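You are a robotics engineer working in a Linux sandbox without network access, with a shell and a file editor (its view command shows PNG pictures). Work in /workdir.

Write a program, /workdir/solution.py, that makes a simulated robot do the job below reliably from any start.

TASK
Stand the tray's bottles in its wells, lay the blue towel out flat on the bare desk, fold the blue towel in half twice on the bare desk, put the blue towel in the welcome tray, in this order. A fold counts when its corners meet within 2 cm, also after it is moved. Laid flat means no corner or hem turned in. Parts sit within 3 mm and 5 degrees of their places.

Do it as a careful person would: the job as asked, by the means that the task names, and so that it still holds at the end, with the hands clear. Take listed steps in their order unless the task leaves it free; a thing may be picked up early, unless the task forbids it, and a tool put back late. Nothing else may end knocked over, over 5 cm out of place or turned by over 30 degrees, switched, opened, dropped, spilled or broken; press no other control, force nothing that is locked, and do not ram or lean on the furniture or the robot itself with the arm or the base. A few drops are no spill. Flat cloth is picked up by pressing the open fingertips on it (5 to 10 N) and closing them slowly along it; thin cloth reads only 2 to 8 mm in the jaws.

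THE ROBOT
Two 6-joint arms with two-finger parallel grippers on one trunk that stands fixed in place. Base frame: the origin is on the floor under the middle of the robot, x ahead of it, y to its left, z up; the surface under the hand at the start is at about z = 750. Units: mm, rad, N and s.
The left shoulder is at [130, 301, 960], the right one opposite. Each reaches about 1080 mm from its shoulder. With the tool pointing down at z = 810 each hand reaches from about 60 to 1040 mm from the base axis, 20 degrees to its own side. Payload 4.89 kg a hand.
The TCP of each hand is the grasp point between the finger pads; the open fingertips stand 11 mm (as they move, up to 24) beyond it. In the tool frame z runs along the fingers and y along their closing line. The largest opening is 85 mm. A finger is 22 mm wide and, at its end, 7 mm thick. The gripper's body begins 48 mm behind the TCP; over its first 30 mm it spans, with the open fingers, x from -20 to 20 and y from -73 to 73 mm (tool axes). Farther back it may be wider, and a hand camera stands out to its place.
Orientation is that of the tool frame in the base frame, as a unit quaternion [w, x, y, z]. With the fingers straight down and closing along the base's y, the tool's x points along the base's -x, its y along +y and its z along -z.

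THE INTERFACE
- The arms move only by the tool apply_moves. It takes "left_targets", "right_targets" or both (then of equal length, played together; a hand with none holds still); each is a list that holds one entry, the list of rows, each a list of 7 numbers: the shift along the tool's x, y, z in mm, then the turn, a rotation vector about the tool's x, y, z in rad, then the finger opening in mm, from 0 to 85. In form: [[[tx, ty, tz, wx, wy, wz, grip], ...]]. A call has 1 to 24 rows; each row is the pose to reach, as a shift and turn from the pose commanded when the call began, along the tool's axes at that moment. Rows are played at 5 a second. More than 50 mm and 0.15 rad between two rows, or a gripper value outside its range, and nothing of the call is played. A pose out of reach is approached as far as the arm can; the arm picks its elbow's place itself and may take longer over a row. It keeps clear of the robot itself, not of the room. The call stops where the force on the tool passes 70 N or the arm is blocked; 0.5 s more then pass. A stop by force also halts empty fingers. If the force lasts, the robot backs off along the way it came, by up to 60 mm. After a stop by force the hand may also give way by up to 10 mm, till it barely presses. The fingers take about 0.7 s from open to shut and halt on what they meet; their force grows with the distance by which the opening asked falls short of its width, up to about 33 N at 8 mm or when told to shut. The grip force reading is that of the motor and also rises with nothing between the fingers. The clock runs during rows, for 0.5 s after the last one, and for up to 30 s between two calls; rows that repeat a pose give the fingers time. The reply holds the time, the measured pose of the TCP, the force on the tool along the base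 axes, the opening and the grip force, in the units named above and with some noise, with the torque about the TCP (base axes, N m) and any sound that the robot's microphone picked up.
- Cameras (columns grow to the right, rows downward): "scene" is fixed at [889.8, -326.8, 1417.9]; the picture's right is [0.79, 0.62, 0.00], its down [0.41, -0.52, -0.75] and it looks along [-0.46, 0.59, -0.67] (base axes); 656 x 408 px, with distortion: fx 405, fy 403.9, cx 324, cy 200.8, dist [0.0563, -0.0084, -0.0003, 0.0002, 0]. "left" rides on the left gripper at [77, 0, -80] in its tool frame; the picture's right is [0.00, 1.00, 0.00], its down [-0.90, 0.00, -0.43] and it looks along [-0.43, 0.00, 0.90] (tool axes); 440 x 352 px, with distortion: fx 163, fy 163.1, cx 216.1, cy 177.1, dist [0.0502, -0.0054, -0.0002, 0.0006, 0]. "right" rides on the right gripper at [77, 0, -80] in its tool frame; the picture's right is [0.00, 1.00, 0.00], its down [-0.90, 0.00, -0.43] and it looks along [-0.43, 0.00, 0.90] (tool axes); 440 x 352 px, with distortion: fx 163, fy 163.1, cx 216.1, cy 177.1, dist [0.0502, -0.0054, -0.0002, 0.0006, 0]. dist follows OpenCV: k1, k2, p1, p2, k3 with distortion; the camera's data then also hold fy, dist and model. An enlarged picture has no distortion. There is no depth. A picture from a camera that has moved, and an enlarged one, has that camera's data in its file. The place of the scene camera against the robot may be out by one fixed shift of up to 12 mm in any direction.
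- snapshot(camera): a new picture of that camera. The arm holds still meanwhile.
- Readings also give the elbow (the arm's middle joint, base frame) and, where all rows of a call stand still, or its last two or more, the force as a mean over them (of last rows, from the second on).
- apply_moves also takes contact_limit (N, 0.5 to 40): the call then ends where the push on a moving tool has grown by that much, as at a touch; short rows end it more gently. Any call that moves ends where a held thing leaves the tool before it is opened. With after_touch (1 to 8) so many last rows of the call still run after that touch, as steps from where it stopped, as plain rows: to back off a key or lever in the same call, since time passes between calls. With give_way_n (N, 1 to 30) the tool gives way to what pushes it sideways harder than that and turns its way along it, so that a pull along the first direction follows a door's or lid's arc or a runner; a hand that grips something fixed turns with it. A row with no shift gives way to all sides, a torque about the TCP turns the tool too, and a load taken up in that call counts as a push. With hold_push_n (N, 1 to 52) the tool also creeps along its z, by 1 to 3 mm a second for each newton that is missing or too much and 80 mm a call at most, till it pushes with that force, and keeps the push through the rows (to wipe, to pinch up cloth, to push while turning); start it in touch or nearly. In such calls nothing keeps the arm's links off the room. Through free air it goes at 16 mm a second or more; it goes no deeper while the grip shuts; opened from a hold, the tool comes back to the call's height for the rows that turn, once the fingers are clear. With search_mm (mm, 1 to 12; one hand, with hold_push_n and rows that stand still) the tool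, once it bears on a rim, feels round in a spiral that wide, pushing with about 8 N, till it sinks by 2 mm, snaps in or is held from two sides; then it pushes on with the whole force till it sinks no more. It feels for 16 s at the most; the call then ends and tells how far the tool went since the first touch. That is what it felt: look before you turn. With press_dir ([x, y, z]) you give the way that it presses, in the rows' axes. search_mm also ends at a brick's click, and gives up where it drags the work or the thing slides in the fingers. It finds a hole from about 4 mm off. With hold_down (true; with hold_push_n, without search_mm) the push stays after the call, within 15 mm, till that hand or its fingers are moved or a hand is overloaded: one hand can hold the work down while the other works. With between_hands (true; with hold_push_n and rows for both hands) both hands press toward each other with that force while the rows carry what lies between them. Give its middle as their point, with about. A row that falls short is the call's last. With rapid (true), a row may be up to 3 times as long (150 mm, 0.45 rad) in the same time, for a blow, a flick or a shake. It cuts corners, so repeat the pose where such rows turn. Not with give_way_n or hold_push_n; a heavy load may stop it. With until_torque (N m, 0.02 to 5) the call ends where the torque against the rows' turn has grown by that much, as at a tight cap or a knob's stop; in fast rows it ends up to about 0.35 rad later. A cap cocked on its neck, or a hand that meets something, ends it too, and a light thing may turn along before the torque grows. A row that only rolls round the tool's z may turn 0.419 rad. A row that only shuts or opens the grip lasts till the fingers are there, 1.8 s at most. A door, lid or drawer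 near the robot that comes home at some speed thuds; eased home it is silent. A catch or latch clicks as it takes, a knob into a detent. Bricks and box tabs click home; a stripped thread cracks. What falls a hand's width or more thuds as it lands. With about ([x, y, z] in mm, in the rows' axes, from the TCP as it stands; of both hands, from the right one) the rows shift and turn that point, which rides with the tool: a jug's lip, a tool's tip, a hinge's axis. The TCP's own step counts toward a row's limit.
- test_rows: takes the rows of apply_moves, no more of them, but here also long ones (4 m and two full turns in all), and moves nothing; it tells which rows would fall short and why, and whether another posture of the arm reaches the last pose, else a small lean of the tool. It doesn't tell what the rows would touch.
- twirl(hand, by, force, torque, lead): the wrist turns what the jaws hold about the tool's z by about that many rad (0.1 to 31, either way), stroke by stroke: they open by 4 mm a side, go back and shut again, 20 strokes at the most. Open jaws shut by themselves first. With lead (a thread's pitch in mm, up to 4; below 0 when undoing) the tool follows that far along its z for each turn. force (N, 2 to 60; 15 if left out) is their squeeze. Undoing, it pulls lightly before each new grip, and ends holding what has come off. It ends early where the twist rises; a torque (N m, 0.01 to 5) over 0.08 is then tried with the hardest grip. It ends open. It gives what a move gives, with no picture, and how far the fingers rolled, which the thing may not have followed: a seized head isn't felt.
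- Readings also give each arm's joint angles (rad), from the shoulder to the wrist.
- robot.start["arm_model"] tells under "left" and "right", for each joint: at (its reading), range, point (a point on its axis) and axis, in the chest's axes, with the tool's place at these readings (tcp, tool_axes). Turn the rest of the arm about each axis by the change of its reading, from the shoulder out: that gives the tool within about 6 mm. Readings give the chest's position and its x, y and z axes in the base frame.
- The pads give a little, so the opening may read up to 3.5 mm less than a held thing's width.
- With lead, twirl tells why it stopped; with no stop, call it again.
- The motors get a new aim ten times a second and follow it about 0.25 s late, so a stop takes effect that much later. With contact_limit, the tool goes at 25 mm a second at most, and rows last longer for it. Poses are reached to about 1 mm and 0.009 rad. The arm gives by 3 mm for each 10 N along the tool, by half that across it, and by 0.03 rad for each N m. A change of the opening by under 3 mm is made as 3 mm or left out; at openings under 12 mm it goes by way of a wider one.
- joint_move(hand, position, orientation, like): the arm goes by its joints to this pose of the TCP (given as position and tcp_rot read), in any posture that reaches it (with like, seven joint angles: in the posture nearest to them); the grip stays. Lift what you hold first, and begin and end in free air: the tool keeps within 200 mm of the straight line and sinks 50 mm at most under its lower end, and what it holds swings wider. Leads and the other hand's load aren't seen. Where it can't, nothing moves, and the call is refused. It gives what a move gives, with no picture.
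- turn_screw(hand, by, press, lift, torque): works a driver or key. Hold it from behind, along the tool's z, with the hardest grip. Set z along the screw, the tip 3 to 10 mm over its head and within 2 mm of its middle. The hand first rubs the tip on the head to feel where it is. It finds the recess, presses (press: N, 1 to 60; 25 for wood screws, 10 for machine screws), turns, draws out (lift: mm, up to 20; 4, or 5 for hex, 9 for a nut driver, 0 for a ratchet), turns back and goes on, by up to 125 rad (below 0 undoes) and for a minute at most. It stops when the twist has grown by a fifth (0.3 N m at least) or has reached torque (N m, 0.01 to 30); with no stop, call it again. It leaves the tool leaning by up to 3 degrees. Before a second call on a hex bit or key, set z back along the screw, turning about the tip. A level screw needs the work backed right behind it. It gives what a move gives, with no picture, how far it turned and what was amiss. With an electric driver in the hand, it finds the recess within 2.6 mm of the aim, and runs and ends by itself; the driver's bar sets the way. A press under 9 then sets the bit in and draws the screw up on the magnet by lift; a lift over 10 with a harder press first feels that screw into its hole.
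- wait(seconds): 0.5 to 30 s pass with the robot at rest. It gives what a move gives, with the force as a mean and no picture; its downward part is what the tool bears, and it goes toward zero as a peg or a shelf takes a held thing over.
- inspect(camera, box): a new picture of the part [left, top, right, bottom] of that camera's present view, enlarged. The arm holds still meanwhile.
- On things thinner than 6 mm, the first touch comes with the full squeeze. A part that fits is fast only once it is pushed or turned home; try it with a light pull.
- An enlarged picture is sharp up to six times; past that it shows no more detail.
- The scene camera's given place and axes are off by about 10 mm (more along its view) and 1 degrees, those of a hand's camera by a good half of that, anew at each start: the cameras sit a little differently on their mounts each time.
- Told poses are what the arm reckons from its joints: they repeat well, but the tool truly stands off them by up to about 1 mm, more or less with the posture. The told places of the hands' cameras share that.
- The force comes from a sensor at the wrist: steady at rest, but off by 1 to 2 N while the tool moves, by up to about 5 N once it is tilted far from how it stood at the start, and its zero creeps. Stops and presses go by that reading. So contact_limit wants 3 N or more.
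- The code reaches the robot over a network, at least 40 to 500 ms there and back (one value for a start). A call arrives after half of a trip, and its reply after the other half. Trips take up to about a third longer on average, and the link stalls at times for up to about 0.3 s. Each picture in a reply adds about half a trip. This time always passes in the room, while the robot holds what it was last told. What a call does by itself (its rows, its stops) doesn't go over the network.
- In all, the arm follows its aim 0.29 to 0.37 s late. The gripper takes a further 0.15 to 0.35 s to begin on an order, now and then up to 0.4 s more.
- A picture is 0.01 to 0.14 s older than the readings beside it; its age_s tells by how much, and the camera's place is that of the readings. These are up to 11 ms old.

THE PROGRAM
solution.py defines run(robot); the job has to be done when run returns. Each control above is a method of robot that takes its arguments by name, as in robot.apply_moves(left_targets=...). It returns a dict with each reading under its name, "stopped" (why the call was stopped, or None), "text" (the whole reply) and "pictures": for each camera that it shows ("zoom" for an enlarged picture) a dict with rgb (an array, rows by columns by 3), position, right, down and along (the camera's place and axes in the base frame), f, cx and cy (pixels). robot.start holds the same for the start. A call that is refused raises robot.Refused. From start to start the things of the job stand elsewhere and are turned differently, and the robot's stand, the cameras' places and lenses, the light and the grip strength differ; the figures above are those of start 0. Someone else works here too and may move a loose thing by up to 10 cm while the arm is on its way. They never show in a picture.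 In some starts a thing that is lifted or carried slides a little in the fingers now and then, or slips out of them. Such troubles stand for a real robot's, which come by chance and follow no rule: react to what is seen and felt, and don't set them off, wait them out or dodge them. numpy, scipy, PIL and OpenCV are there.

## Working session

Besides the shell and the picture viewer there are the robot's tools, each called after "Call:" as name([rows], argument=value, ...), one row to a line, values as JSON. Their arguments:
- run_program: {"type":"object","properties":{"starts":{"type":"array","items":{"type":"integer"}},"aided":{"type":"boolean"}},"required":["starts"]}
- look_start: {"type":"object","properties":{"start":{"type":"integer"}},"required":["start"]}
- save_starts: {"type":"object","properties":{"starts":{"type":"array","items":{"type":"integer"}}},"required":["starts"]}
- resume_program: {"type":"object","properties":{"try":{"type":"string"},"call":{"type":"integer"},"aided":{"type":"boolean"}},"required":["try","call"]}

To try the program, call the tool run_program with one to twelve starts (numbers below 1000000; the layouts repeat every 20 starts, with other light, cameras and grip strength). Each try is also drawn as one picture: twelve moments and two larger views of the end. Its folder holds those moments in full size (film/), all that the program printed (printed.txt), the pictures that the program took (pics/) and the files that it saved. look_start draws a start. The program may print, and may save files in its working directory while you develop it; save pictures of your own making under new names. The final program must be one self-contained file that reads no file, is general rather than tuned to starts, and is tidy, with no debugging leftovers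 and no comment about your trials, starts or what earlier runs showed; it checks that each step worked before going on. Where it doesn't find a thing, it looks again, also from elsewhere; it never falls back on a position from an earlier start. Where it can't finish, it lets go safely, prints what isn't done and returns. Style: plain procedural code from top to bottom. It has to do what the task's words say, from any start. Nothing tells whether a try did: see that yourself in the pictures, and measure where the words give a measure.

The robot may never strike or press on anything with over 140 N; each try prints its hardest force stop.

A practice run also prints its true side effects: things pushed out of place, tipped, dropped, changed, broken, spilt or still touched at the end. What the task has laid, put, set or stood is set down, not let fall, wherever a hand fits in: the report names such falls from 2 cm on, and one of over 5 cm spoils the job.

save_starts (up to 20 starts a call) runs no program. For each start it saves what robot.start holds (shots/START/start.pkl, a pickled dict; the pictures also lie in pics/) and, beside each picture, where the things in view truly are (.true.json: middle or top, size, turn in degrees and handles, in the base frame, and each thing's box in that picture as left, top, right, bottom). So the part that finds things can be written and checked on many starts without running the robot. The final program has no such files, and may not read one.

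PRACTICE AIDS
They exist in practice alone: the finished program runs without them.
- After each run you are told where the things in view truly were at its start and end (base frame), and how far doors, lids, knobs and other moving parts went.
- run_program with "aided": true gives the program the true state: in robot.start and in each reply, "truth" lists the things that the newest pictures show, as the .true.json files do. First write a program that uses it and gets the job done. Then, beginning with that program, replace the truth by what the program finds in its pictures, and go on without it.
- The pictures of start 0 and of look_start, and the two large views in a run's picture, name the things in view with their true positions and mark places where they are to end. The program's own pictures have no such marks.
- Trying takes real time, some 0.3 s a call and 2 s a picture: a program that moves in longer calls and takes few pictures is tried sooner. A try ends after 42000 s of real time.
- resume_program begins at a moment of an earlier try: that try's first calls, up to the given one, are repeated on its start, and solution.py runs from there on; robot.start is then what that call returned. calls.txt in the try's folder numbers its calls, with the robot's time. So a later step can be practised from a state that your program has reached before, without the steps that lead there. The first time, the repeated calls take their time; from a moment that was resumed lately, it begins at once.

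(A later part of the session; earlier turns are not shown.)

```bash
cd /workdir && cat src/b_see.py src/c_tray.py
```

```text
# ---------------------------------------------------------------- seeing

def corrected(pic, fix):
    """The picture with its camera turned by fix[:3] / 200 and shifted by fix[3:], in the camera's own axes."""
    axes = np.c_[pic["right"], pic["down"], pic["along"]]
    right, downward, along = (axes @ turned(fix[:3] / 200)).T
    return dict(pic, position=pic["position"] + axes @ fix[3:], right=right, down=downward, along=along)


def picture(h, box):
    pic = corrected(read(world["robot"].inspect(camera=h, box=[float(b) for b in box]))["pictures"]["zoom"], hand[h]["fix"])
    dev_keep(h, pic)  # dev
    return pic


def look_at(h, target, distance, half_width, yaw=0.0, lean=0.26):
    """Takes a picture of the target from about that distance, clear of the fingers."""
    R = down(yaw, lean, yaw + np.pi)
    p = target - R @ (CAMERA + distance * unit([-0.26, 0, 0.966]))
    for _ in range(30):
        if not reaches(h, p, R):
            p = p + at(10 * unit(ARM_BASE[h] + [450, 0] - p[:2]), 0)
    travel({h: [rise(h, min(p[2], 900)), (p, R, 85)]}, rest=1)
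    return picture(h, [216 - half_width, 150 - 0.8 * half_width, 216 + half_width, 150 + 0.8 * half_width])


def project(pic, points):
    d = np.asarray(points, float) - pic["position"]
    depth = d @ pic["along"]
    return np.stack([pic["cx"] + pic["f"] * (d @ pic["right"]) / depth, pic["cy"] + pic["f"] * (d @ pic["down"]) / depth], -1)


def on_level(pic, pixels, z):
    """Where the rays of these pixels meet the level z, as x and y."""
    uv = (np.asarray(pixels, float) - [pic["cx"], pic["cy"]]) / pic["f"]
    ray = pic["along"] + uv[..., :1] * pic["right"] + uv[..., 1:] * pic["down"]
    return pic["position"][:2] + ray[..., :2] * (z - pic["position"][2]) / np.minimum(ray[..., 2:], -0.05)


def in_view(pic, points, margin=0):
    uv = project(pic, points)
    return np.all((uv >= margin) & (uv <= np.array(pic["rgb"].shape[1::-1]) - 1 - margin), axis=-1)


def sample(pic, image, points):
    uv = project(pic, points)
    return map_coordinates(image, [uv[..., 1], uv[..., 0]], order=1, mode="nearest")


def channels(pic, blur=0.7):
    return cv2.split(cv2.GaussianBlur(pic["rgb"].astype(np.float32), (0, 0), blur))


def level_grid(pic, z, step):
    """A grid of points on the level z over all that the picture shows; its rows run along x."""
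    h, w = pic["rgb"].shape[:2]
    seen = np.clip(on_level(pic, [[0, 0], [w, 0], [0, h], [w, h]], z), pic["position"][:2] - 560, pic["position"][:2] + 560)
    xs, ys = (np.arange(low, high, step) for low, high in zip(seen.min(0), seen.max(0)))
    return at(np.stack(np.meshgrid(xs, ys, indexing="ij"), -1), z)


def towel_mask(pic):
    r, g, b = channels(pic, 0.8)
    return ((b - r > 0.08 * (b + r + 10)) & (b > g) & (b > 25)).astype(np.uint8)


def well_middle(pic, image, middle):
    """Refines the middle of a well from the steps in brightness along rays."""
    rays = toward(np.linspace(0, 2 * np.pi, 48, endpoint=False)).T
    radii = WELL_RADIUS + np.arange(-3.5, 4, 0.2)
    for _ in range(3):
        values = sample(pic, image, at(middle + rays[:, None] * radii[:, None], WELL_MOUTH))
        edge = radii[gaussian_filter1d(values, 3, axis=1, order=1, mode="nearest").argmax(1)]
        fit = least_squares(lambda v: edge - v[2] - rays @ v[:2], [0, 0, WELL_RADIUS], loss="soft_l1", f_scale=0.4)
        middle = middle + fit.x[:2]
    return middle


def empty_wells(pic):
    """The middles of all that looks like an empty well, the clearest first."""
    step = 1.5
    image = np.log(channels(pic, 0.4)[0] + 8)
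    grid = level_grid(pic, WELL_MOUTH, step)
    top = cv2.GaussianBlur(sample(pic, image, grid), (0, 0), 0.8)
    steps = []
    for ray in toward(np.linspace(0, 2 * np.pi, 16, endpoint=False)).T:
        inside, outside = (np.roll(top, -np.round(ray * (WELL_RADIUS + d) / step).astype(int), (0, 1)) for d in (-3, 4.5))
        steps.append(outside - inside)
    score = np.sort(steps, axis=0)[1:6].mean(0) * cv2.erode(in_view(pic, grid).astype(np.uint8), np.ones((21, 21)))
    peaks = (score > 0.12) & (score == cv2.dilate(score, np.ones((21, 21))))
    return [well_middle(pic, image, p[:2]) for p in grid[peaks][np.argsort(-score[peaks])[:8]]]


def row_of_three(points):
    """The three of the points that stand as the wells do, from near to far, or None."""
    for trio in combinations(points, 3):
        a, b, c = max(([trio[i], trio[i - 1], trio[i - 2]] for i in range(3)), key=lambda t: norm(t[0] - t[2]))
        if abs(norm(c - a) - 2 * WELL_PITCH) < 9 and norm(a + c - 2 * b) < 9:
            return np.array([a, b, c] if a[0] < c[0] else [c, b, a])
    return None


def bottle_masks(pic):
    """The pixels of the bottles' green glass, and those that are as black as their caps."""
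    r, g, b = channels(pic)
    green = (g > 1.25 * r + 2) & (g > 1.03 * b)
    bright = np.median(r)
    black = ~green & (r - b < 0.1 * (r + b) + 2) & (b - r < 0.14 * (r + b) + 3) & (r < bright)
    return green, black


def caps(pic):
    """The pixels of the middles of the black patches that border on green glass."""
    green, black = bottle_masks(pic)
    black = cv2.morphologyEx(black.astype(np.uint8), cv2.MORPH_OPEN, np.ones((3, 3)))
    count, labels, stats, middles = cv2.connectedComponentsWithStats(black)
    found = []
    for i in range(1, count):
        pixels_per_mm = pic["f"] / norm(at(on_level(pic, middles[i], TRAY_RIM + 30), TRAY_RIM + 30) - pic["position"])
        if 150 < stats[i, cv2.CC_STAT_AREA] / pixels_per_mm ** 2 < 1400:
            size = 2 * int(4 * pixels_per_mm) + 3
            if np.sum(green & (cv2.dilate((labels == i).astype(np.uint8), np.ones((size, size))) > 0)) > 25 * pixels_per_mm ** 2:
                found.append(middles[i])
    return found


# ---------------------------------------------------------------- the tray and the desk

def overview(h, xy):
    travel({h: [rise(h, 900), (at(xy, 1120), down(0, 0.15), 85)]}, rest=1)
    return picture(h, [65, 5, 375, 253])


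def standing_bottles(pic):
    return [on_level(pic, cap, TRAY_FLOOR + BOTTLE_HEIGHT - CAP_DEPTH) for cap in caps(pic)]


def wells_in(pic):
    """The row of wells, whether they are empty or hold a bottle."""
    return row_of_three(empty_wells(pic) + standing_bottles(pic))


def search_wells():
    for xy in ((590, 30), (590, 240), (590, -170), (500, 130), (680, 130), (500, -80), (680, -80)):
        pic = overview("right", xy)
        wells = wells_in(pic)
        if wells is not None:
            return wells
    raise Trouble("the tray's wells were not found")


def calibrate():
    """Finds how each hand camera sits on its mount, from pictures of the wells taken from several sides."""
    for _ in range(3):
        wells, views = search_wells(), []
        for h in ("right", "left"):
            for yaw, lean, distance in ((0, 0.26, 350), (-1.3, 0.26, 250), (0, 0.45, 260), (0, 0, 240), (1.3, 0.26, 250)):
                try:
                    pic = look_at(h, at(wells[1], TRAY_RIM), distance, 90, yaw, lean)
                except Trouble:
                    continue
                row = row_of_three(empty_wells(pic))
                if row is not None:
                    views.append((h, pic, project(pic, at(row, WELL_MOUTH))))
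            park(h)

        def misfit(v):
            fixes = {"left": v[:6], "right": v[6:12]}
            gaps = [2 * (on_level(corrected(pic, fixes[h]), pixels, WELL_MOUTH + v[12]).ravel() - v[13:]) for h, pic, pixels in views]
            return np.concatenate(gaps + [v[:12] / 4, 2 * v[12:13]])

        if all(sum(view[0] == h for view in views) >= 3 for h in HANDS):
            fit = least_squares(misfit, np.r_[np.zeros(13), wells.ravel()], loss="soft_l1")
            log("calibrate", len(views), str(fit.x[:13].round(1).tolist()), np.abs(fit.fun[:-13]).max().round(1))  # dev
            if np.abs(fit.fun[:-13]).max() < 6:
                hand["left"]["fix"], hand["right"]["fix"] = fit.x[:6], fit.x[6:12]
                return fit.x[13:].reshape(3, 2)
    raise Trouble("the pictures of the wells do not agree")


def note_tray(wells, axis):
    """Notes where the tray stands; axis points roughly from its wells to its middle."""
    square = across(unit(wells[2] - wells[0]))
    axis = square * np.sign(square @ axis)
    middle = wells.mean(0) + WELLS_FROM_MIDDLE * axis
    reach = np.abs(np.c_[axis, across(axis)]) @ TRAY_HALF
    world["tray"] = {"wells": wells, "axis": axis, "middle": middle, "low": middle - reach, "high": middle + reach}
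    world["tray_end"] = middle[1] + reach[1]


def find_tray(wells):
    """Notes the tray; its compartment lies on the side of the wells where the bottles are."""
    pic = look_at("right", at(wells[1], TRAY_RIM), 380, 140)
    offsets = on_level(pic, np.argwhere(bottle_masks(pic)[0])[:, ::-1], TRAY_RIM) - wells[1]
    axis = across(unit(wells[2] - wells[0]))
    near = (np.abs(offsets @ across(axis)) < 120) & (np.abs(offsets @ axis) < 320)
    if not near.any():
        raise Trouble("no bottles were seen in the tray")
    note_tray(wells, axis * np.median(offsets[near] @ axis))


def desk_edge(pic, axis, span, stretch):
    """The coordinate, within span along this base axis, of the clearest straight edge that runs over the stretch."""
    ours, others = np.arange(*span, 1.0), np.arange(*stretch, 5.0)
    grid = np.stack(np.meshgrid(ours, others, indexing="ij"), -1)
    grid = at(grid[..., ::-1] if axis else grid, DESK)
    red, green, blue = (np.log(sample(pic, c, grid) + 8) for c in channels(pic))
    steps = [gaussian_filter1d(layer, 3, axis=0, order=1, mode="nearest") for layer in (green - blue, (red + green) / 4)]
    strength = np.abs(np.median(np.sum(steps, axis=0) * in_view(pic, grid, 3), axis=1))
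    return ours[strength.argmax()] if strength.max() > 0.012 else None


def find_desk():
    """Notes the desk's front edge and its end at the wall."""
    low, high = world["tray"]["low"], world["tray"]["high"]
    for y in (400, 300, 480):
        pic = overview("left", (low[0] + 190, high[1] + y))
        front = desk_edge(pic, 0, (low[0] - 130, low[0] + 20), (high[1] + 30, high[1] + 480))
        wall = desk_edge(pic, 1, (high[1] + 440, high[1] + 800), (low[0] + 20, low[0] + 300))
        if front and wall:
            world.update(front=front, wall=wall)
            return
    raise Trouble("the desk's edges were not found")
```

```bash
cd /workdir && cat src/d_bottles.py
```

```text
# ---------------------------------------------------------------- the bottles

def look_at_tray():
    """Notes where the tray is now; gives its empty wells and the bottles that are not in a well."""
    for attempt in range(4):
        axis = world["tray"]["axis"]
        if attempt:
            note_tray(search_wells(), axis)
        pic = look_at("right", at(world["tray"]["middle"] - 15 * axis, 840), 280 + 30 * attempt, 105 + 12 * attempt)
        wells = wells_in(pic)
        if wells is not None:
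            note_tray(wells, axis)
            bottles = standing_bottles(pic)
            empty = [well for well in wells if all(norm(well - bottle) > 10 for bottle in bottles)]
            loose = [bottle for bottle in bottles if norm(wells - bottle).min() > 10]
            log("tray", rel(wells[1]), "loose", rel(loose) if loose else "", "empty", len(empty), tray_truth(wells, bottles))  # dev
            if len(loose) >= len(empty) or loose and attempt > 1:
                return empty, loose
    raise Trouble("a bottle or the tray was not found")


def lying_bottle(pic, cap):
    """The middle of the bottle with this cap and the way from its foot to its cap, if it lies on its side."""
    green, level = bottle_masks(pic)[0].astype(float), TRAY_FLOOR + 22
    top = on_level(pic, cap, level)
    ways = toward(np.linspace(0, 2 * np.pi, 180, endpoint=False)).T

    def greenness(distances):
        patch = np.array(list(product(distances, np.linspace(-12, 12, 9))))
        points = top - patch[:, :1] * ways[:, None] + patch[:, 1:] * across(ways)[:, None]
        return sample(pic, green, at(points, level)).mean(1)

    score = greenness([60, 65, 70]) * (greenness([14, 17]) > 0.4) * (greenness([32, 42]) < 0.3)
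    if score.max() < 0.5:
        return None
    way = unit(ways[score > 0.8 * score.max()].sum(0))
    return top - 35 * way, way


def open_and_rise():
    """Opens the right hand a little and draws it back along its fingers."""
    p, R = hand["right"]["p"], hand["right"]["R"]
    move("right", grip=46, rest=3)
    travel({"right": [(p - 70 * R[:, 2], None, None)]}, speed=100)
    travel({"right": [rise("right", 900)]})


def grip_bottle():
    """Shuts the right hand; it opens again unless it then holds something as wide as a bottle."""
    move("right", grip=0, rest=2)
    log("grip", hands())  # dev
    if abs(hand["right"]["opening"] - BOTTLE_WIDTH) > 4:
        raise Trouble("the jaws missed the bottle")


def take_standing(pic, bottle, others):
    """Grips a standing bottle, with the fingers as far from the other bottles and the towel as they can be."""
    cloth = towel_mask(pic).astype(float)

    def room(yaw):
        fingers = bottle + np.linspace(-60, 60, 13)[:, None] * across(toward(yaw))
        walls = np.abs((fingers[3:-3] - compartment()) @ tray_axes()) - COMPARTMENT_HALF
        gap = min([norm(fingers - other).min() for other in others] + [45])
        return gap - 30 * sample(pic, cloth, at(fingers[3:-3], 790)).max() - 10 * (walls.max() > -5) - 4 * abs(yaw)

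    yaw = max(np.linspace(-1.4, 1.2, 14), key=room)
    travel({"right": [(at(bottle, 900), down(yaw), 52), (at(bottle, 880), None, None)]}, rest=1)
    if all(norm(seen - bottle) > 11 for seen in standing_bottles(picture("right", [150, 130, 290, 242]))):
        raise Trouble("the bottle is no longer where it was")
    if touch_down("right", TRAY_FLOOR + BOTTLE_GRIP) and hand["right"]["p"][2] > TRAY_FLOOR + BOTTLE_GRIP + 6:
        raise Trouble("a finger met something beside the bottle")
    grip_bottle()


def take_lying(middle, R):
    """Grips a lying bottle; one that lies against the tray's wall is first rolled off it."""
    tips = at(middle, TRAY_FLOOR + 2) + [0, 0, 11 * np.hypot(*R[:2, 2])] - 12 * R[:, 2] + 11 * R[2, 2] * -UP
    travel({"right": [rise("right", 900), (at(tips, 900), R, 46), (tips + 45 * UP, None, None)]})
    for _ in range(3):
        touch_down("right", tips[2] - 9)
        if hand["right"]["p"][2] < tips[2] + 6:
            break
        inward = R[:, 1] * np.sign(R[:2, 1] @ (compartment() - middle))
        move("right", hand["right"]["p"] + 3 * UP + 9 * inward, speed=25)
    move("right", hand["right"]["p"] + 2 * UP)
    grip_bottle()


def free_spots(others):
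    """Places in the compartment, those with the most room first."""
    spots = [compartment() + tray_axes() @ offset for offset in product((-55, -25, 0, 25, 55), (-45, 0, 45))]
    return sorted(spots, key=lambda s: norm(s - compartment()) / 4 - min([norm(s - other) for other in others] + [110]))


def set_down_at(spot, R):
    """Lifts the held bottle over the rim, turns it and lowers it till it touches."""
    travel({"right": [(at(hand["right"]["p"], 855), None, None), (at(spot, 855), R, None)]}, speed=120)
    touch_down("right", TRAY_FLOOR + 15)
    open_and_rise()


def stand_up(middle, way, others):
    """Takes a lying bottle aslant and stands it; where it lies awkwardly, lays it handier first."""
    slant = down(heading(way), 0.85, heading(-way))
    grip = at(middle + 6 * way, TRAY_FLOOR + 25)
    if reaches("right", grip + 120 * UP, slant) and fits("right", grip, slant, others) and abs(heading(way) + 0.5) < 1.6:
        for spot, yaw in product(free_spots(others), (0, -0.5, 0.5, -1)):
            R, p = down(yaw, np.pi / 2 - 0.85, yaw), at(spot, TRAY_FLOOR + 48)
            if fits("right", p + 4 * UP, R, others):
                take_lying(grip[:2], slant)
                return set_down_at(spot, R)
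    handy = heading(world["tray"]["axis"] * -np.sign(world["tray"]["axis"][1]))
    turn = wrap(handy - heading(way))
    yaw = min((wrap(heading(way), np.pi) + k * np.pi for k in (-1, 0, 1)), key=lambda y: abs(y + turn / 2 + 0.3))
    take_lying(middle, down(np.clip(yaw, -2, 1.6)))
    set_down_at(free_spots(others)[0], down(np.clip(yaw + turn, -2, 1.6)))


def held_well(pic):
    """Whether the bottle's foot shows where it should under the jaws."""
    depths = np.arange(10, 100.0)
    front = hand["right"]["p"] + at([BOTTLE_WIDTH / 2, 0], depths) @ hand["right"]["R"].T
    green = depths[sample(pic, bottle_masks(pic)[0].astype(float), front) > 0.5]
    log("held", green.max() if len(green) else None, held_truth())  # dev
    return len(green) > 0 and abs(green.max() + 1 - BOTTLE_GRIP) < 10 and hand["right"]["opening"] > BOTTLE_WIDTH - 2


def carry_to(well, others):
    """Brings the held bottle beside the well and looks at both; gives the well's middle, or None if either has shifted."""
    axis = world["tray"]["axis"]
    start, beside = hand["right"]["p"][:2], well + 56 * axis
    crowded = any(norm(np.linspace(start, beside, 20) - other).min() < 62 for other in others)
    z = TRAY_FLOOR + BOTTLE_GRIP + (100 if crowded else 55)
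    R = down(wrap(heading(axis) - np.pi / 2, np.pi))
    travel({"right": [(at(start, z), None, None), (at(beside, z), R, None)]}, speed=120, rest=1)
    pic = picture("right", [116, 105, 316, 265])
    seen = [w for w in empty_wells(pic) if norm(w - well) < 12]
    log("well seen", [(w - well).round(1) for w in seen], hands())  # dev
    return seen[0] if held_well(pic) and seen else None


def seat_bottle(well):
    """Lowers the held bottle into the well, letting the well's mouth guide it; False if it stays outside."""
    over, seated = TRAY_RIM + BOTTLE_GRIP + 14, TRAY_RIM + tip_length(BOTTLE_WIDTH) + 2
    for miss in ([0, 0], [3.5, 0], [-3.5, 0], [0, 3.5], [0, -3.5]):
        travel({"right": [rise("right", over), (at(well + miss, max(over, hand["right"]["p"][2])), None, None)]}, speed=80, rest=1)
        if touch_down("right", seated):
            route({"right": [(None, None, None)]}, rest=12, hold_push_n=6, give_way_n=1)
        log("seat", hands(), held_truth())  # dev
        if hand["right"]["opening"] < BOTTLE_WIDTH - 2:
            return False
        if hand["right"]["p"][2] < seated + 5:
            move("right", at(hand["right"]["p"], seated + 1))
            return True
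    return False


def put_bottle_back(others):
    """Stands the held bottle in the compartment, wherever the tray is now."""
    travel({"right": [rise("right", 880)]}, speed=120)
    if hand["right"]["opening"] > 10:
        wells = wells_in(overview("left", world["tray"]["middle"] + [40, 290]))
        park("left")
        if wells is not None:
            note_tray(wells, world["tray"]["axis"])
        spot = min(free_spots(others)[:4], key=lambda s: norm(s - hand["right"]["p"][:2]))
        move("right", at(spot, 880), speed=120)
        touch_down("right", TRAY_FLOOR + 35)


def stand_bottles():
    """Stands the bottles in the wells, the far well first, till a picture shows a cap over each well."""
    for _ in range(30):
        empty, loose = look_at_tray()
        if not empty:
            return
        loose.sort(key=lambda b: (b - empty[-1]) @ world["tray"]["axis"])
        pic = look_at("right", at(loose[0], 830), 190, 95)
        cap = min(caps(pic), key=lambda c: norm(on_level(pic, c, 830) - loose[0]), default=None)
        if cap is None:
            continue
        try:
            lying = lying_bottle(pic, cap)
            if lying:
                log("lying", rel(lying[0]), lying[1].round(2))  # dev
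                stand_up(*lying, loose[1:])
                continue
            take_standing(pic, on_level(pic, cap, TRAY_FLOOR + BOTTLE_HEIGHT - CAP_DEPTH), loose[1:])
            well = carry_to(empty[-1], loose[1:])
            if well is None or not seat_bottle(well):
                put_bottle_back(loose[1:])
        except Trouble as trouble:
            log("trouble", trouble)  # dev
        open_and_rise()
    raise Trouble("not every well holds a bottle")
```

```bash
cd /workdir && cat src/e_cloth.py
```

```text
# ---------------------------------------------------------------- seeing the towel

def on_desk(depth, side):
    """The point so far behind the desk's front edge and so far to the left of the tray."""
    return np.array([world["front"] + depth, world["tray_end"] + side])


def area(outline):
    return cv2.contourArea(outline.astype(np.float32), True)


def towel_outline(pic, z):
    """The outline of the largest blue patch, anticlockwise on the level z with a point every 2 mm, or None."""
    r, _, b = channels(pic)
    near = cv2.dilate(towel_mask(pic), np.ones((5, 5)))
    blueness = cv2.resize(np.where(near, (b - r) / (b + r + 10), -0.2), None, fx=3, fy=3)
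    contours = cv2.findContours((blueness > 0.03).astype(np.uint8), cv2.RETR_EXTERNAL, cv2.CHAIN_APPROX_NONE)[0]
    largest = max(contours, key=cv2.contourArea, default=None)
    if largest is None or len(largest) < 200:
        return None
    points = gaussian_filter1d(on_level(pic, (largest[:, 0] - 1) / 3, z), 2, axis=0, mode="wrap")
    points = points if area(points) > 0 else points[::-1]
    way = np.r_[0, np.cumsum(norm(np.diff(points, axis=0)))]
    return np.stack([np.interp(np.arange(0, way[-1], 2.0), way, c) for c in points.T], -1)


def survey(middle=None, z=DESK + 4):
    """The outline of the whole towel, seen from above."""
    middle = on_desk(190, 220) if middle is None else middle
    for attempt in range(8):
        h = "left" if middle[1] > world["tray"]["low"][1] else "right"
        make_way(h)
        travel({h: [rise(h, 880), (at(middle + [40, 0], min(1070 + 30 * attempt, 1150)), down(0, 0.15), 85)]}, rest=1)
        pic = picture(h, [85, 20, 355, 236])
        outline = towel_outline(pic, z)
        log("survey", None if outline is None else round(area(outline) / 1000), towel_truth())  # dev
        if outline is not None and in_view(pic, at(outline, z), 3).all():
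            world["outline"] = outline
            return outline
        middle = on_desk(190, (-100, 400, -450)[attempt % 3]) if outline is None else np.clip(outline.mean(0), on_desk(40, -550), on_desk(300, 400))
    raise Trouble("the towel was not found")


def still_there(h):
    """Whether this hand's camera shows no wood inside the outline that was last seen."""
    pic = picture(h, [60, 100, 380, 351])
    outline = world["outline"]
    inward = across(np.roll(outline, -5, 0) - np.roll(outline, 5, 0)) / 20
    inside = at(outline + 12 * inward, DESK + 4)
    inside = inside[(norm(outline - hand[h]["p"][:2]) < 170) & in_view(pic, inside)]
    r, _, b = channels(pic)
    log("still", sample(pic, (r > 1.4 * b + 6).astype(float), inside).sum().round())  # dev
    return sample(pic, (r > 1.4 * b + 6).astype(float), inside).sum() < 15


def straight_fit(points):
    """A point on the line through these points, its direction, and how far they stray from it."""
    middle = points.mean(0)
    way = np.linalg.svd(points - middle, full_matrices=False)[2][0]
    return middle, way * np.sign(way @ (points[-1] - points[0])), np.abs((points - middle) @ across(way)).max()


def tip_at(outline, i):
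    """The outline's tip at this index; a square, crisp one is likely to be one of the towel's own corners."""
    a, way_in, stray_in = straight_fit(outline[np.arange(i - 22, i - 2) % len(outline)])
    b, way_out, stray_out = straight_fit(outline[np.arange(i + 3, i + 23) % len(outline)])
    tip = {"index": i, "point": outline[i], "square": False}
    if abs(way_in @ way_out) < 0.17 and max(stray_in, stray_out) < 1.5:
        meet = a + way_in * ((b - a) @ across(way_out)) / (way_in @ across(way_out))
        if norm(outline - meet).min() < 4:
            tip.update(point=meet, square=True)
    return tip


def tips(outline):
    before, after = outline - np.roll(outline, 8, 0), np.roll(outline, -8, 0) - outline
    bend = wrap(heading(after.T) - heading(before.T))
    return [tip_at(outline, i) for i in np.flatnonzero((bend > 0.7) & (bend == maximum_filter1d(bend, 17, mode="wrap")))]


def inward_at(outline, point):
    """The direction from this point of the outline into the cloth."""
    around = point + np.array(list(product(range(-40, 41, 4), repeat=2)))
    contour = outline.astype(np.float32)
    return unit(np.mean([p for p in around if norm(p - point) < 42 and cv2.pointPolygonTest(contour, tuple(p), False) > 0], 0) - point)


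def as_rectangle(outline):
    """The outline's four outermost tips, anticlockwise with a long side first, and the lengths of the sides."""
    box = cv2.boxPoints(cv2.minAreaRect(outline.astype(np.float32)))
    u, v = sorted((box[1] - box[0], box[2] - box[1]), key=norm, reverse=True)
    u = unit(u)
    corners = np.array([tip_at(outline, np.argmax(outline @ (a * u + b * across(u))))["point"] for a, b in ((-1, -1), (1, -1), (1, 1), (-1, 1))])
    return corners, norm(np.roll(corners, -1, 0) - corners)


def on_bare_desk(outline):
    tray = np.abs((outline - world["tray"]["middle"]) @ tray_axes()) - TRAY_HALF
    depths = outline[:, 0] - world["front"]
    return tray.max(1).min() > 2 and depths.min() > 12 and depths.max() < DESK_DEPTH - 12


def lies_flat(outline):
    """Whether the towel shows its full size and has no corner missing."""
    corners, sides = as_rectangle(outline)
    beyond = max(-cv2.pointPolygonTest(corners.astype(np.float32), tuple(point), True) for point in outline)
    log("flat?", sides.round(), round(beyond), round(area(outline) / TOWEL_LONG / TOWEL_SHORT, 3))  # dev
    return np.abs(sides - [TOWEL_LONG, TOWEL_SHORT] * 2).max() < 15 and beyond < 20 and area(outline) > 0.96 * TOWEL_LONG * TOWEL_SHORT


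# ---------------------------------------------------------------- handling the towel

HOLD_YAW = {"left": np.pi / 2, "right": -np.pi / 2}  # the jaws close along x and the cameras face each other


def room_for_fingers(point, R, width):
    """Whether both fingertips come down on the desk or on the floor of the tray's compartment."""
    ends = point + np.array(list(product((-11, 11), (-width / 2 - 7, width / 2 + 7)))) @ R[:2, :2].T
    off_tray = (np.abs((ends - world["tray"]["middle"]) @ tray_axes()) > TRAY_HALF + 3).any(1)
    in_compartment = (np.abs((ends - compartment()) @ tray_axes()) < COMPARTMENT_HALF - 3).all()
    return in_compartment or off_tray.all() and np.all(np.abs(ends[:, 0] - world["front"] - DESK_DEPTH / 2) < DESK_DEPTH / 2 + 4)


def pinch_poses(h, point, yaw, width, freedom=0.0):
    """The (cost, position, orientation) of each way to put both fingertips on this point, about this yaw, best first."""
    poses = []
    for twist in np.arange(-int(freedom / 0.26), int(freedom / 0.26) + 1) * 0.26:
        if abs(yaw + twist) > {"left": 2.9, "right": 2.0}[h] or not room_for_fingers(point, down(yaw + twist), width):
            continue
        for lean in np.arange(-12, 13) * 0.07:
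            R = down(yaw + twist, lean, yaw + twist)
            p = at(point, DESK + 11 * abs(np.sin(lean))) - tip_length(width) * R[:, 2]
            if fits(h, p, R) and reaches(h, p + 75 * UP, R):
                poses.append((abs(twist) + abs(lean), p, R))
    return sorted(poses, key=lambda pose: pose[0])


def hands_apart(left, right):
    gaps = norm(hand_balls(*left)[:, None] - hand_balls(*right)) - HAND_BALLS[:, 3] - HAND_BALLS[:, 3:]
    return gaps.min() > 25


def pair_poses(a, b, width, freedom=0.0):
    """Poses for both hands that pinch these two points across the line between them, or None."""
    right, left = (a, b) if (b - a) @ toward(1.15) > 0 else (b, a)
    yaw = heading(left - right)
    if abs(yaw - 1.6) > 0.75:
        return None
    rights, lefts = pinch_poses("right", right, yaw - np.pi, width, freedom), pinch_poses("left", left, yaw, width, freedom)
    for r, l in sorted(product(rights[:30], lefts[:30]), key=lambda pair: pair[0][0] + pair[1][0]):
        if hands_apart(l[1:], r[1:]):
            return {"left": l[1:], "right": r[1:]}
    return None


def hover(poses, width):
    """Brings the hands over their poses, and makes sure that the towel has not been moved meanwhile."""
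    travel({h: [rise(h, 900), (p + 75 * UP, R, width)] for h, (p, R) in poses.items()}, rest=1)
    if not still_there(next(iter(poses))):
        raise Trouble("the towel is no longer where it was")


def pinch(poses, width, thickness=1.2):
    """Presses the open fingertips on the cloth and shuts them along it, wider if they catch less than this thickness."""
    hover(poses, width)
    travel({h: [(p + 25 * UP, None, None)] for h, (p, R) in poses.items()})
    for h, (p, R) in poses.items():
        for opening in (width, width + 14):
            touch_down(h, p[2] - 10)
            rows = [(hand[h]["p"], R, grip) for grip in (opening, opening, *np.linspace(opening - 4, 0, 8), 0)]
            play({h: rows}, hold_push_n=7, press_dir=(-R[2]).tolist())
            move(h, hand[h]["p"] + 6 * UP)
            log("pinch", hands())  # dev
            if hand[h]["opening"] > thickness:
                break
            move(h, grip=width + 14, rest=3)
            move(h, p + 25 * UP + at(7 * unit(world["outline"].mean(0) - p[:2] + 1e-6), 0) * (thickness < 3))
        else:
            raise Trouble("the jaws did not catch the towel")


def fingertips(h):
    return hand[h]["p"] + tip_length(0) * hand[h]["R"][:, 2]


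def hold_pose(h, tip, yaw=None):
    """How a hand holds the towel with its fingertips at this point: upright, or leaning outward as far as its reach asks."""
    outward = unit(tip[:2] - ARM_BASE[h])
    for lean in np.arange(0.15 * (h == "right"), 1.3, 0.05):
        R = down(HOLD_YAW[h] if yaw is None else yaw, lean, heading(outward))
        p = tip - tip_length(0) * R[:, 2]
        if reaches(h, p + at(6 * outward, 0), R):
            break
    return p, R, None


def deepest(limit, side, z):
    """How far behind the desk's front edge, up to this limit, the right hand can hold the towel."""
    depths = np.arange(limit, limit - 60, -5)
    return next((depth for depth in depths if fits("right", *hold_pose("right", at(on_desk(depth, side), z))[:2])), depths[-1])


def check_held(hands):
    if any(hand[h]["opening"] < 1.2 for h in hands):
        raise Trouble("the towel slipped out of the jaws")


def carry(paths, yaw=None, speed=120, rest=0):
    """Takes the held towel through these points."""
    travel({h: [hold_pose(h, p, yaw) for p in path] for h, path in paths.items()}, speed=speed, rest=rest)
    check_held(paths)


def lift(hands, z):
    travel({h: [rise(h, z)] for h in hands}, speed=130)
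    check_held(hands)


def lay_down(ends, way, hang, drag=60, yaw=None, floor=DESK):
    """Brushes the hanging towel's foot over the floor and lowers the rest onto it, till the fingertips are at these ends."""
    paths = {h: np.linspace(at(end - (hang + drag) * way, floor + hang + 12), at(end, floor + 18), 5) for h, end in ends.items()}
    carry({h: [path[0] + 15 * UP, path[0]] for h, path in paths.items()}, yaw, rest=3)
    carry({h: path[1:] for h, path in paths.items()}, yaw)


def let_go(hands, width, way):
    travel({h: [(None, None, width)] for h in hands}, rest=3)
    travel({h: [(hand[h]["p"] + at(15 * way, 45), None, None)] for h in hands}, speed=80)


def put_towel_down():
    """Lowers the towel onto the desk if a hand has lifted it, and frees both hands."""
    holding = [h for h in HANDS if hand[h]["grip"] == 0 and hand[h]["opening"] > 1.2 and hand[h]["p"][2] > 800]
    if holding:
        ends = {h: np.clip(fingertips(h)[:2], on_desk(220, 50 if len(holding) > 1 or h == "right" else 200), on_desk(220, 450)) for h in holding}
        route({h: [rise(h, 1000 if h == "right" else 1100), hold_pose(h, at(end, 1000)), hold_pose(h, at(end, 780))] for h, end in ends.items()}, speed=120)
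    route({h: [(None, None, 50)] for h in HANDS}, rest=3)
    route({h: [rise(h, 930)] for h in HANDS}, speed=120)
```

```bash
cd /workdir && cat src/f_flat.py
```

```text
# ---------------------------------------------------------------- laying the towel flat

def edge_from(outline, tip, step, squares):
    """The far end of the fairly straight stretch of the outline that starts at this tip, and whether it is a square tip."""
    indices = (tip["index"] + step * np.arange(min(240, len(outline) // 2))) % len(outline)
    run, farthest = outline[indices] - outline[indices[0]], tip["point"]
    for k in np.flatnonzero((norm(run) > 195) & (norm(run) < TOWEL_LONG + 15)):
        inward = step * run[:k] @ across(unit(run[k]))
        if indices[k] in squares and norm(run[k]) > 220 and inward.min() > -40 and inward.max() < 70:
            return squares[indices[k]], True
        if np.abs(inward).max() < 0.06 * norm(run[k]):
            farthest = outline[indices[k]]
    return farthest, False


def hem_hold(worth, a, b, whole):
    """A hold by the ends of the stretch of hem that runs anticlockwise from a to b."""
    along = unit(b - a)
    points = np.maximum([a + 15 * along, b - 15 * along] + 24 * across(along), [world["front"] + 25, -np.inf])
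    return {"worth": worth - 0.35 * ((a + b)[0] - 2 * world["front"]), "tips": (a, b), "points": points, "width": 36, "whole": whole}


def tip_hold(outline, a, b):
    """A hold by any two tips of the outline."""
    points = a + 26 * inward_at(outline, a), b + 26 * inward_at(outline, b)
    return {"worth": norm(a - b) - 0.7 * ((a + b)[0] - 2 * world["front"]), "tips": (a, b), "points": points, "width": 42, "whole": False}


def holds(outline):
    """The most promising ways to hold the towel: by a whole long hem, a part of one, another hem, or tips far apart."""
    all_tips, shown = tips(outline), area(outline) / TOWEL_LONG / TOWEL_SHORT
    squares = {tip["index"]: tip["point"] for tip in all_tips if tip["square"] and shown > 0.36}
    found = [tip_hold(outline, a, b) for a, b in combinations([tip["point"] for tip in all_tips], 2) if 200 < norm(a - b) < 460]
    for tip in (tip for tip in all_tips if tip["index"] in squares):
        edges = {step: edge_from(outline, tip, step, squares) for step in (1, -1)}
        for step, (end, whole) in edges.items():
            length, other = norm(end - tip["point"]), norm(edges[-step][0] - tip["point"])
            is_long = length > TOWEL_SHORT + 20 or not whole and edges[-step][1] and abs(other - TOWEL_SHORT) < 20
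            is_short = whole or other > TOWEL_SHORT + 20
            if length > 0 and not (whole and step < 0):
                worth = length + (500 + 100 * whole if is_long else 150 if is_short else 300)
                found.append(hem_hold(worth, *(tip["point"], end)[::step], whole and length > TOWEL_LONG - 25))
    corners, sides = as_rectangle(outline)
    found += [hem_hold(950, corners[i], corners[i + 1], True) for i in (0, 2) if shown > 0.8 and abs(sides[i] - TOWEL_LONG) < 25]
    found = [hold for hold in found if max(tip[0] for tip in hold["tips"]) > world["front"] + 8]
    found = sorted(found, key=lambda hold: -hold["worth"])[:7]
    for hold in found:
        hold["poses"] = pair_poses(*hold["points"], hold["width"], 1.3)
        if not hold["poses"]:
            hold["worth"] -= max(0.3 * hold["worth"], 60) * (1 + (not right_hand_gets(min(hold["points"], key=lambda p: p @ toward(1.15)))))
    return sorted(found, key=lambda hold: -hold["worth"])


def right_hand_gets(point):
    return point[1] < world["tray_end"] + 130 and bool(pinch_poses("right", point, -1.3, 42, 0.8))


def hang_taut():
    """Lifts the pinched towel clear of the desk and draws it taut between the hands."""
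    lift(HANDS, 900)
    right, left = fingertips("right")[:2], fingertips("left")[:2]
    span, angle = norm(left - right), heading(left - right)
    base = on_desk(90, 42)
    paths = {h: [] for h in HANDS}
    for part in (1 / 3, 2 / 3, 1):
        paths["right"].append(at(right + part * (base - right), 876 + 190 * part))
        paths["left"].append(paths["right"][-1] + at(span * toward(angle + part * (np.pi / 2 - angle)), 0))
    carry(paths, speed=150, rest=2)
    room = min(base[1] + 430, world["wall"] - 90) - hand["left"]["p"][1]
    if abs(span + 30 - TOWEL_LONG) > 6 and route({"left": [(hand["left"]["p"] + [0, room, 0], None, None)]}, speed=20, contact_limit=3):
        move("left", hand["left"]["p"] - [0, 4, 0], rest=2)
    log("taut", round(span), hands(), towel_truth())  # dev
    check_held(HANDS)


def draw_over_edge():
    """Lowers the hanging towel before the desk's edge and draws it onto the desk, which brings its free corners to the front."""
    sides = {h: fingertips(h)[1] - world["tray_end"] for h in HANDS}
    last = deepest(285, sides["right"], 770)
    for stage in (((-33, 1066), (-33, 810)), ((last - 75, 800), (last, 770))):
        carry({h: [at(on_desk(depth, sides[h]), z) for depth, z in stage] for h in HANDS})
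    let_go(HANDS, 40, toward(0))


def lay_toward_robot():
    """Lays the towel down that hangs from a long hem, that hem nearest."""
    sides = {h: fingertips(h)[1] - world["tray_end"] for h in HANDS}
    hang, last = TOWEL_SHORT - 40, 62
    drag = deepest(380, sides["right"], DESK + hang + 20) - last - hang
    lay_down({h: on_desk(last, sides[h]) for h in HANDS}, toward(np.pi), hang, drag)
    let_go(HANDS, 75, np.zeros(2))


def pinch_near(outline, point):
    """Pinches the towel's border with the left hand, as near to this point as the hand gets."""
    for tip in sorted(outline[::4], key=lambda p: norm(p - point)):
        inward = inward_at(outline, tip)
        poses = pinch_poses("left", tip + 28 * inward, wrap(heading(inward) - np.pi / 2 - 0.5, np.pi) + 0.5, 44, 0.8)
        if poses:
            return pinch({"left": poses[0][1:]}, 44)
    raise Trouble("the towel lies out of reach")


def bring_within_reach(outline, hold):
    """Drags one tip of this hold to where its hand can pinch it; gives where both tips should be then."""
    (right, right_point), (left, _) = sorted(zip(hold["tips"], hold["points"]), key=lambda pair: pair[1] @ toward(1.15))
    if right_hand_gets(right_point):
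        moved, kept, end = left, right, np.maximum(right_point + [0, min(0.9 * norm(left - right), 330)], on_desk(110, 0))
    else:
        moved, kept, end = right, left, on_desk(140, 55)
    log("drag", rel([moved, end]))  # dev
    pinch_near(outline, moved)
    start = fingertips("left")[:2]
    travel({"left": [(at(start, 835), None, None), (at(end, 835), None, None), (at(end, 795), None, None)]}, speed=100)
    let_go(["left"], 60, unit(end - start))
    return kept, end + 25 * unit(end - kept)


def hold_near(outline, places):
    """The hold by the tips of the outline that are nearest to these two places."""
    points = [(tip["point"], 0) for tip in tips(outline)] + [(point, 45) for point in outline[::4]]
    hold = tip_hold(outline, *(min(points, key=lambda p: norm(p[0] - place) + p[1])[0] for place in places))
    return dict(hold, poses=pair_poses(*hold["points"], hold["width"], 1.3))


def draw_out(outline):
    """Hangs the towel from its farthest tip and lays it down in a line along the desk."""
    log("draw out")  # dev
    pinch_near(outline, outline[np.argmax(norm(outline - outline.mean(0)))])
    lift(["left"], 1000)
    carry({"left": [at(fingertips("left"), 1200), at(on_desk(150, 70), 1200)]}, 0, rest=3)
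    carry({"left": [at(on_desk(150, 70), 1110), at(on_desk(150, 220), 1010), at(on_desk(150, 430), 775)]}, 0)
    let_go(["left"], 50, toward(np.pi / 2))


def lay_out_flat():
    """Spreads the towel again and again till it lies flat, its long sides along the desk; gives the first fold's poses."""
    best, stalls, drags, failures = 0, 0, 0, 0
    for _ in range(24):
        outline = survey()
        if lies_flat(outline) and on_bare_desk(outline):
            poses = midline_poses(outline)
            if poses:
                return poses
        if drags in (1, 2):
            choices = [hold_near(outline, places)]
        else:
            stalls = 0 if area(outline) > 1.03 * best else stalls + 1
            best = max(best, area(outline))
            choices = holds(outline)[max(stalls - 3, 0) + failures // 2:]
            choices = [hold for hold in choices if hold["poses"] or not drags]
        try:
            if not choices or stalls > 5:
                best, drags = 0, 0
                draw_out(outline)
            elif choices[0]["poses"]:
                log("spread", choices[0]["whole"], round(choices[0]["worth"]), rel(choices[0]["points"]), "stalls", stalls)  # dev
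                pinch(choices[0]["poses"], choices[0]["width"])
                hang_taut()
                if choices[0]["whole"] and stalls % 3 != 2:
                    lay_toward_robot()
                else:
                    draw_over_edge()
                drags = 0
            else:
                places = bring_within_reach(outline, choices[0])
                drags += 1
            failures = 0
        except Trouble as trouble:
            log("trouble", trouble, hands())  # dev
            put_towel_down()
            best, drags, failures = 0, 0, failures + 1
    raise Trouble("the towel does not lie flat")
```

```bash
cd /workdir && cat src/g_fold.py
```

```text
# ---------------------------------------------------------------- folding, and into the tray

def midline_poses(outline):
    """Poses that pinch the flat towel at the middles of its short sides, or None."""
    corners = as_rectangle(outline)[0]
    a, b = (corners[0] + corners[3]) / 2, (corners[1] + corners[2]) / 2
    along = unit(b - a)
    return pair_poses(a + 18 * along + [CREEP, 0], b - 18 * along + [CREEP, 0], 36) if abs(along[1]) > 0.9 else None


def fold_frame(outline, way):
    """The middle of the folded towel, its long axis that points about this way, and its length."""
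    corners = as_rectangle(outline)[0]
    along = unit(corners[1] + corners[2] - corners[0] - corners[3])
    axes = np.c_[along, across(along)] * np.sign(along @ way)
    local = (outline - corners.mean(0)) @ axes
    ends, sides = local[np.abs(local[:, 1]) < 30, 0], local[np.abs(local[:, 0]) < 30, 1]
    return corners.mean(0) + axes @ [ends.max() + ends.min(), sides.max() + sides.min()] / 2, axes[:, 0], np.ptp(ends)


def first_fold(poses):
    """Lifts the towel by its midline, so that its halves hang together, and lays them down to one side."""
    pinch(poses, 36)
    span = norm(fingertips("left")[:2] - fingertips("right")[:2])
    lift(HANDS, DESK + 170)
    end = on_desk(75, 45)
    lay_down({"right": end, "left": end + [0, span]}, toward(np.pi), 133)
    let_go(HANDS, 36, toward(np.pi))
    outline = survey(on_desk(140, 225), DESK + 7)
    fold_report("FOLD1", outline, toward(np.pi / 2))  # dev
    return outline


def trail(tip, way, end, axis):
    """The (point, way) steps that draw a folded towel from tip to end, so that it swings in behind and lies along the axis."""
    steps, drag = [], tip - 120 * way
    while (end - tip) @ axis > 8 and len(steps) < 70:
        aim = end - max((end - drag) @ axis - 220, 0) * axis
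        tip = tip + 16 * toward(heading(way) + np.clip(3 * wrap(heading(aim - drag) - heading(way)), -1.3, 1.3))
        way = unit(tip - drag)
        drag = tip - 120 * way
        steps.append((tip, way))
    return steps


def slanted(h, tip, way, lean):
    """The pose with the shut fingertips at this point and the hand leaning ahead along the way, its jaws closing along it."""
    R = down(heading(way) + SIDE[h] * np.pi / 2, lean, heading(-way))
    return tip - tip_length(0) * R[:, 2], R


def draw(h, steps, lean):
    """Draws the held fold through (point, way) steps, the hand leaning ahead this much, or as far as there is room."""
    leans = [next((less for less in np.arange(lean, -0.7, -0.05) if fits(h, *slanted(h, *step, less))), None) for step in steps]
    if None in leans:
        raise Trouble("there is no room for the hand on the towel's way")
    leans = [min(other + 0.08 * abs(i - j) for j, other in enumerate(leans)) for i in range(len(leans))]
    log("leans", np.round(leans[::3], 2).tolist())  # dev
    travel({h: [(*slanted(h, *step, lean), None) for step, lean in zip(steps, leans)]}, speed=120)
    check_held([h])


def second_fold(outline):
    """Lifts the strip by its middle and draws its hanging halves together over the desk's edge, to the tray's open end."""
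    middle, along, _ = fold_frame(outline, toward(np.pi / 2))
    poses = pinch_poses("left", middle + SECOND_CREEP * along, heading(along) - np.pi / 2, 64)
    if not poses:
        raise Trouble("the folded towel lies out of reach")
    pinch({"left": poses[0][1:]}, 64, 6.5)
    lift(["left"], DESK + 330)
    inward, way = -world["tray"]["axis"], toward(0)
    side = 400 if inward[1] < 0 else world["wall"] - BOX_FROM_WALL[1] - 110 - world["tray_end"]
    carry({"left": [at(on_desk(100, side), DESK + 306), at(on_desk(100, side), DESK + 225)]}, np.pi / 2, rest=4)
    bends = [at(on_desk(depth, side), DESK + z) for depth, z in ((100, 225), (-45, 225), (-45, 35), (60, 25), (200, 25))]
    steps = [(point, way) for a, b in zip(bends, bends[1:]) for point in np.linspace(a, b, int(norm(b - a) / 19) + 1)[1:]]
    if inward[1] < 0:
        steps += [(at(tip, DESK + 25), way) for tip, way in trail(bends[-1][:2], way, compartment() - 325 * inward, inward)]
    tip, way = steps[-1]
    draw("left", steps + [(at(tip[:2] + 15 * way, DESK + 18), way)], 0.6)
    let_go(["left"], 60, way)
    outline = survey(tip[:2] - 80 * way, DESK + 12)
    fold_report("FOLD2", outline, way)  # dev
    return outline, way


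def take_by_fold(h, fold, way):
    """Slides one finger of the slanted hand under the last fold, and grips it."""
    for lean in (0.87, 0.77, 0.67):
        R = slanted(h, np.zeros(3), way, lean)[1]
        lower_tip = tip_length(44) * R[:, 2] - 29 * R[:, 1] * np.sign(R[2, 1])
        start = at(fold + 24 * way, DESK + 1.5) - lower_tip
        if fits(h, start + 75 * UP, R) and fits(h, start + 8 * UP, R):
            break
    else:
        raise Trouble("the folded towel lies out of reach")
    hover({h: (start, R)}, 44)
    move(h, start + 15 * UP)
    touch_down(h, start[2] - 6)
    move(h, hand[h]["p"] + 2 * UP)
    move(h, hand[h]["p"] - at(30 * way, 0), speed=40)
    move(h, grip=0, rest=2)
    log("fold gripped", hands(), towel_truth())  # dev
    check_held([h])


def put_in_tray(outline, way):
    """Draws the towel by its fold over the tray's rim; it stays flat, so its layers keep their places."""
    inward = -world["tray"]["axis"]
    h = "left" if inward[1] < 0 else "right"
    middle, way, length = fold_frame(outline, way)
    take_by_fold(h, middle + length / 2 * way, way)
    end = compartment() + 72 * inward
    steps = trail(fingertips(h)[:2], way, end, inward)[:-1] + [(end, inward)]
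    steps = [(at(tip, DESK + np.interp((end - tip) @ inward, [0, 30, 290, 330], [41, 55, 55, 28])), way) for tip, way in steps]
    draw(h, steps, 0.87)
    move(h, grip=28, rest=3)
    move(h, hand[h]["p"] - 60 * hand[h]["R"][:, 2], speed=80)
    travel({h: [rise(h, 950)]})
    outline = survey(compartment(), TRAY_FLOOR + 12)
    fold_report("TRAY", outline, inward)  # dev
    log("in tray", ((as_rectangle(outline)[0] - compartment()) @ tray_axes()).round().tolist())  # dev
```

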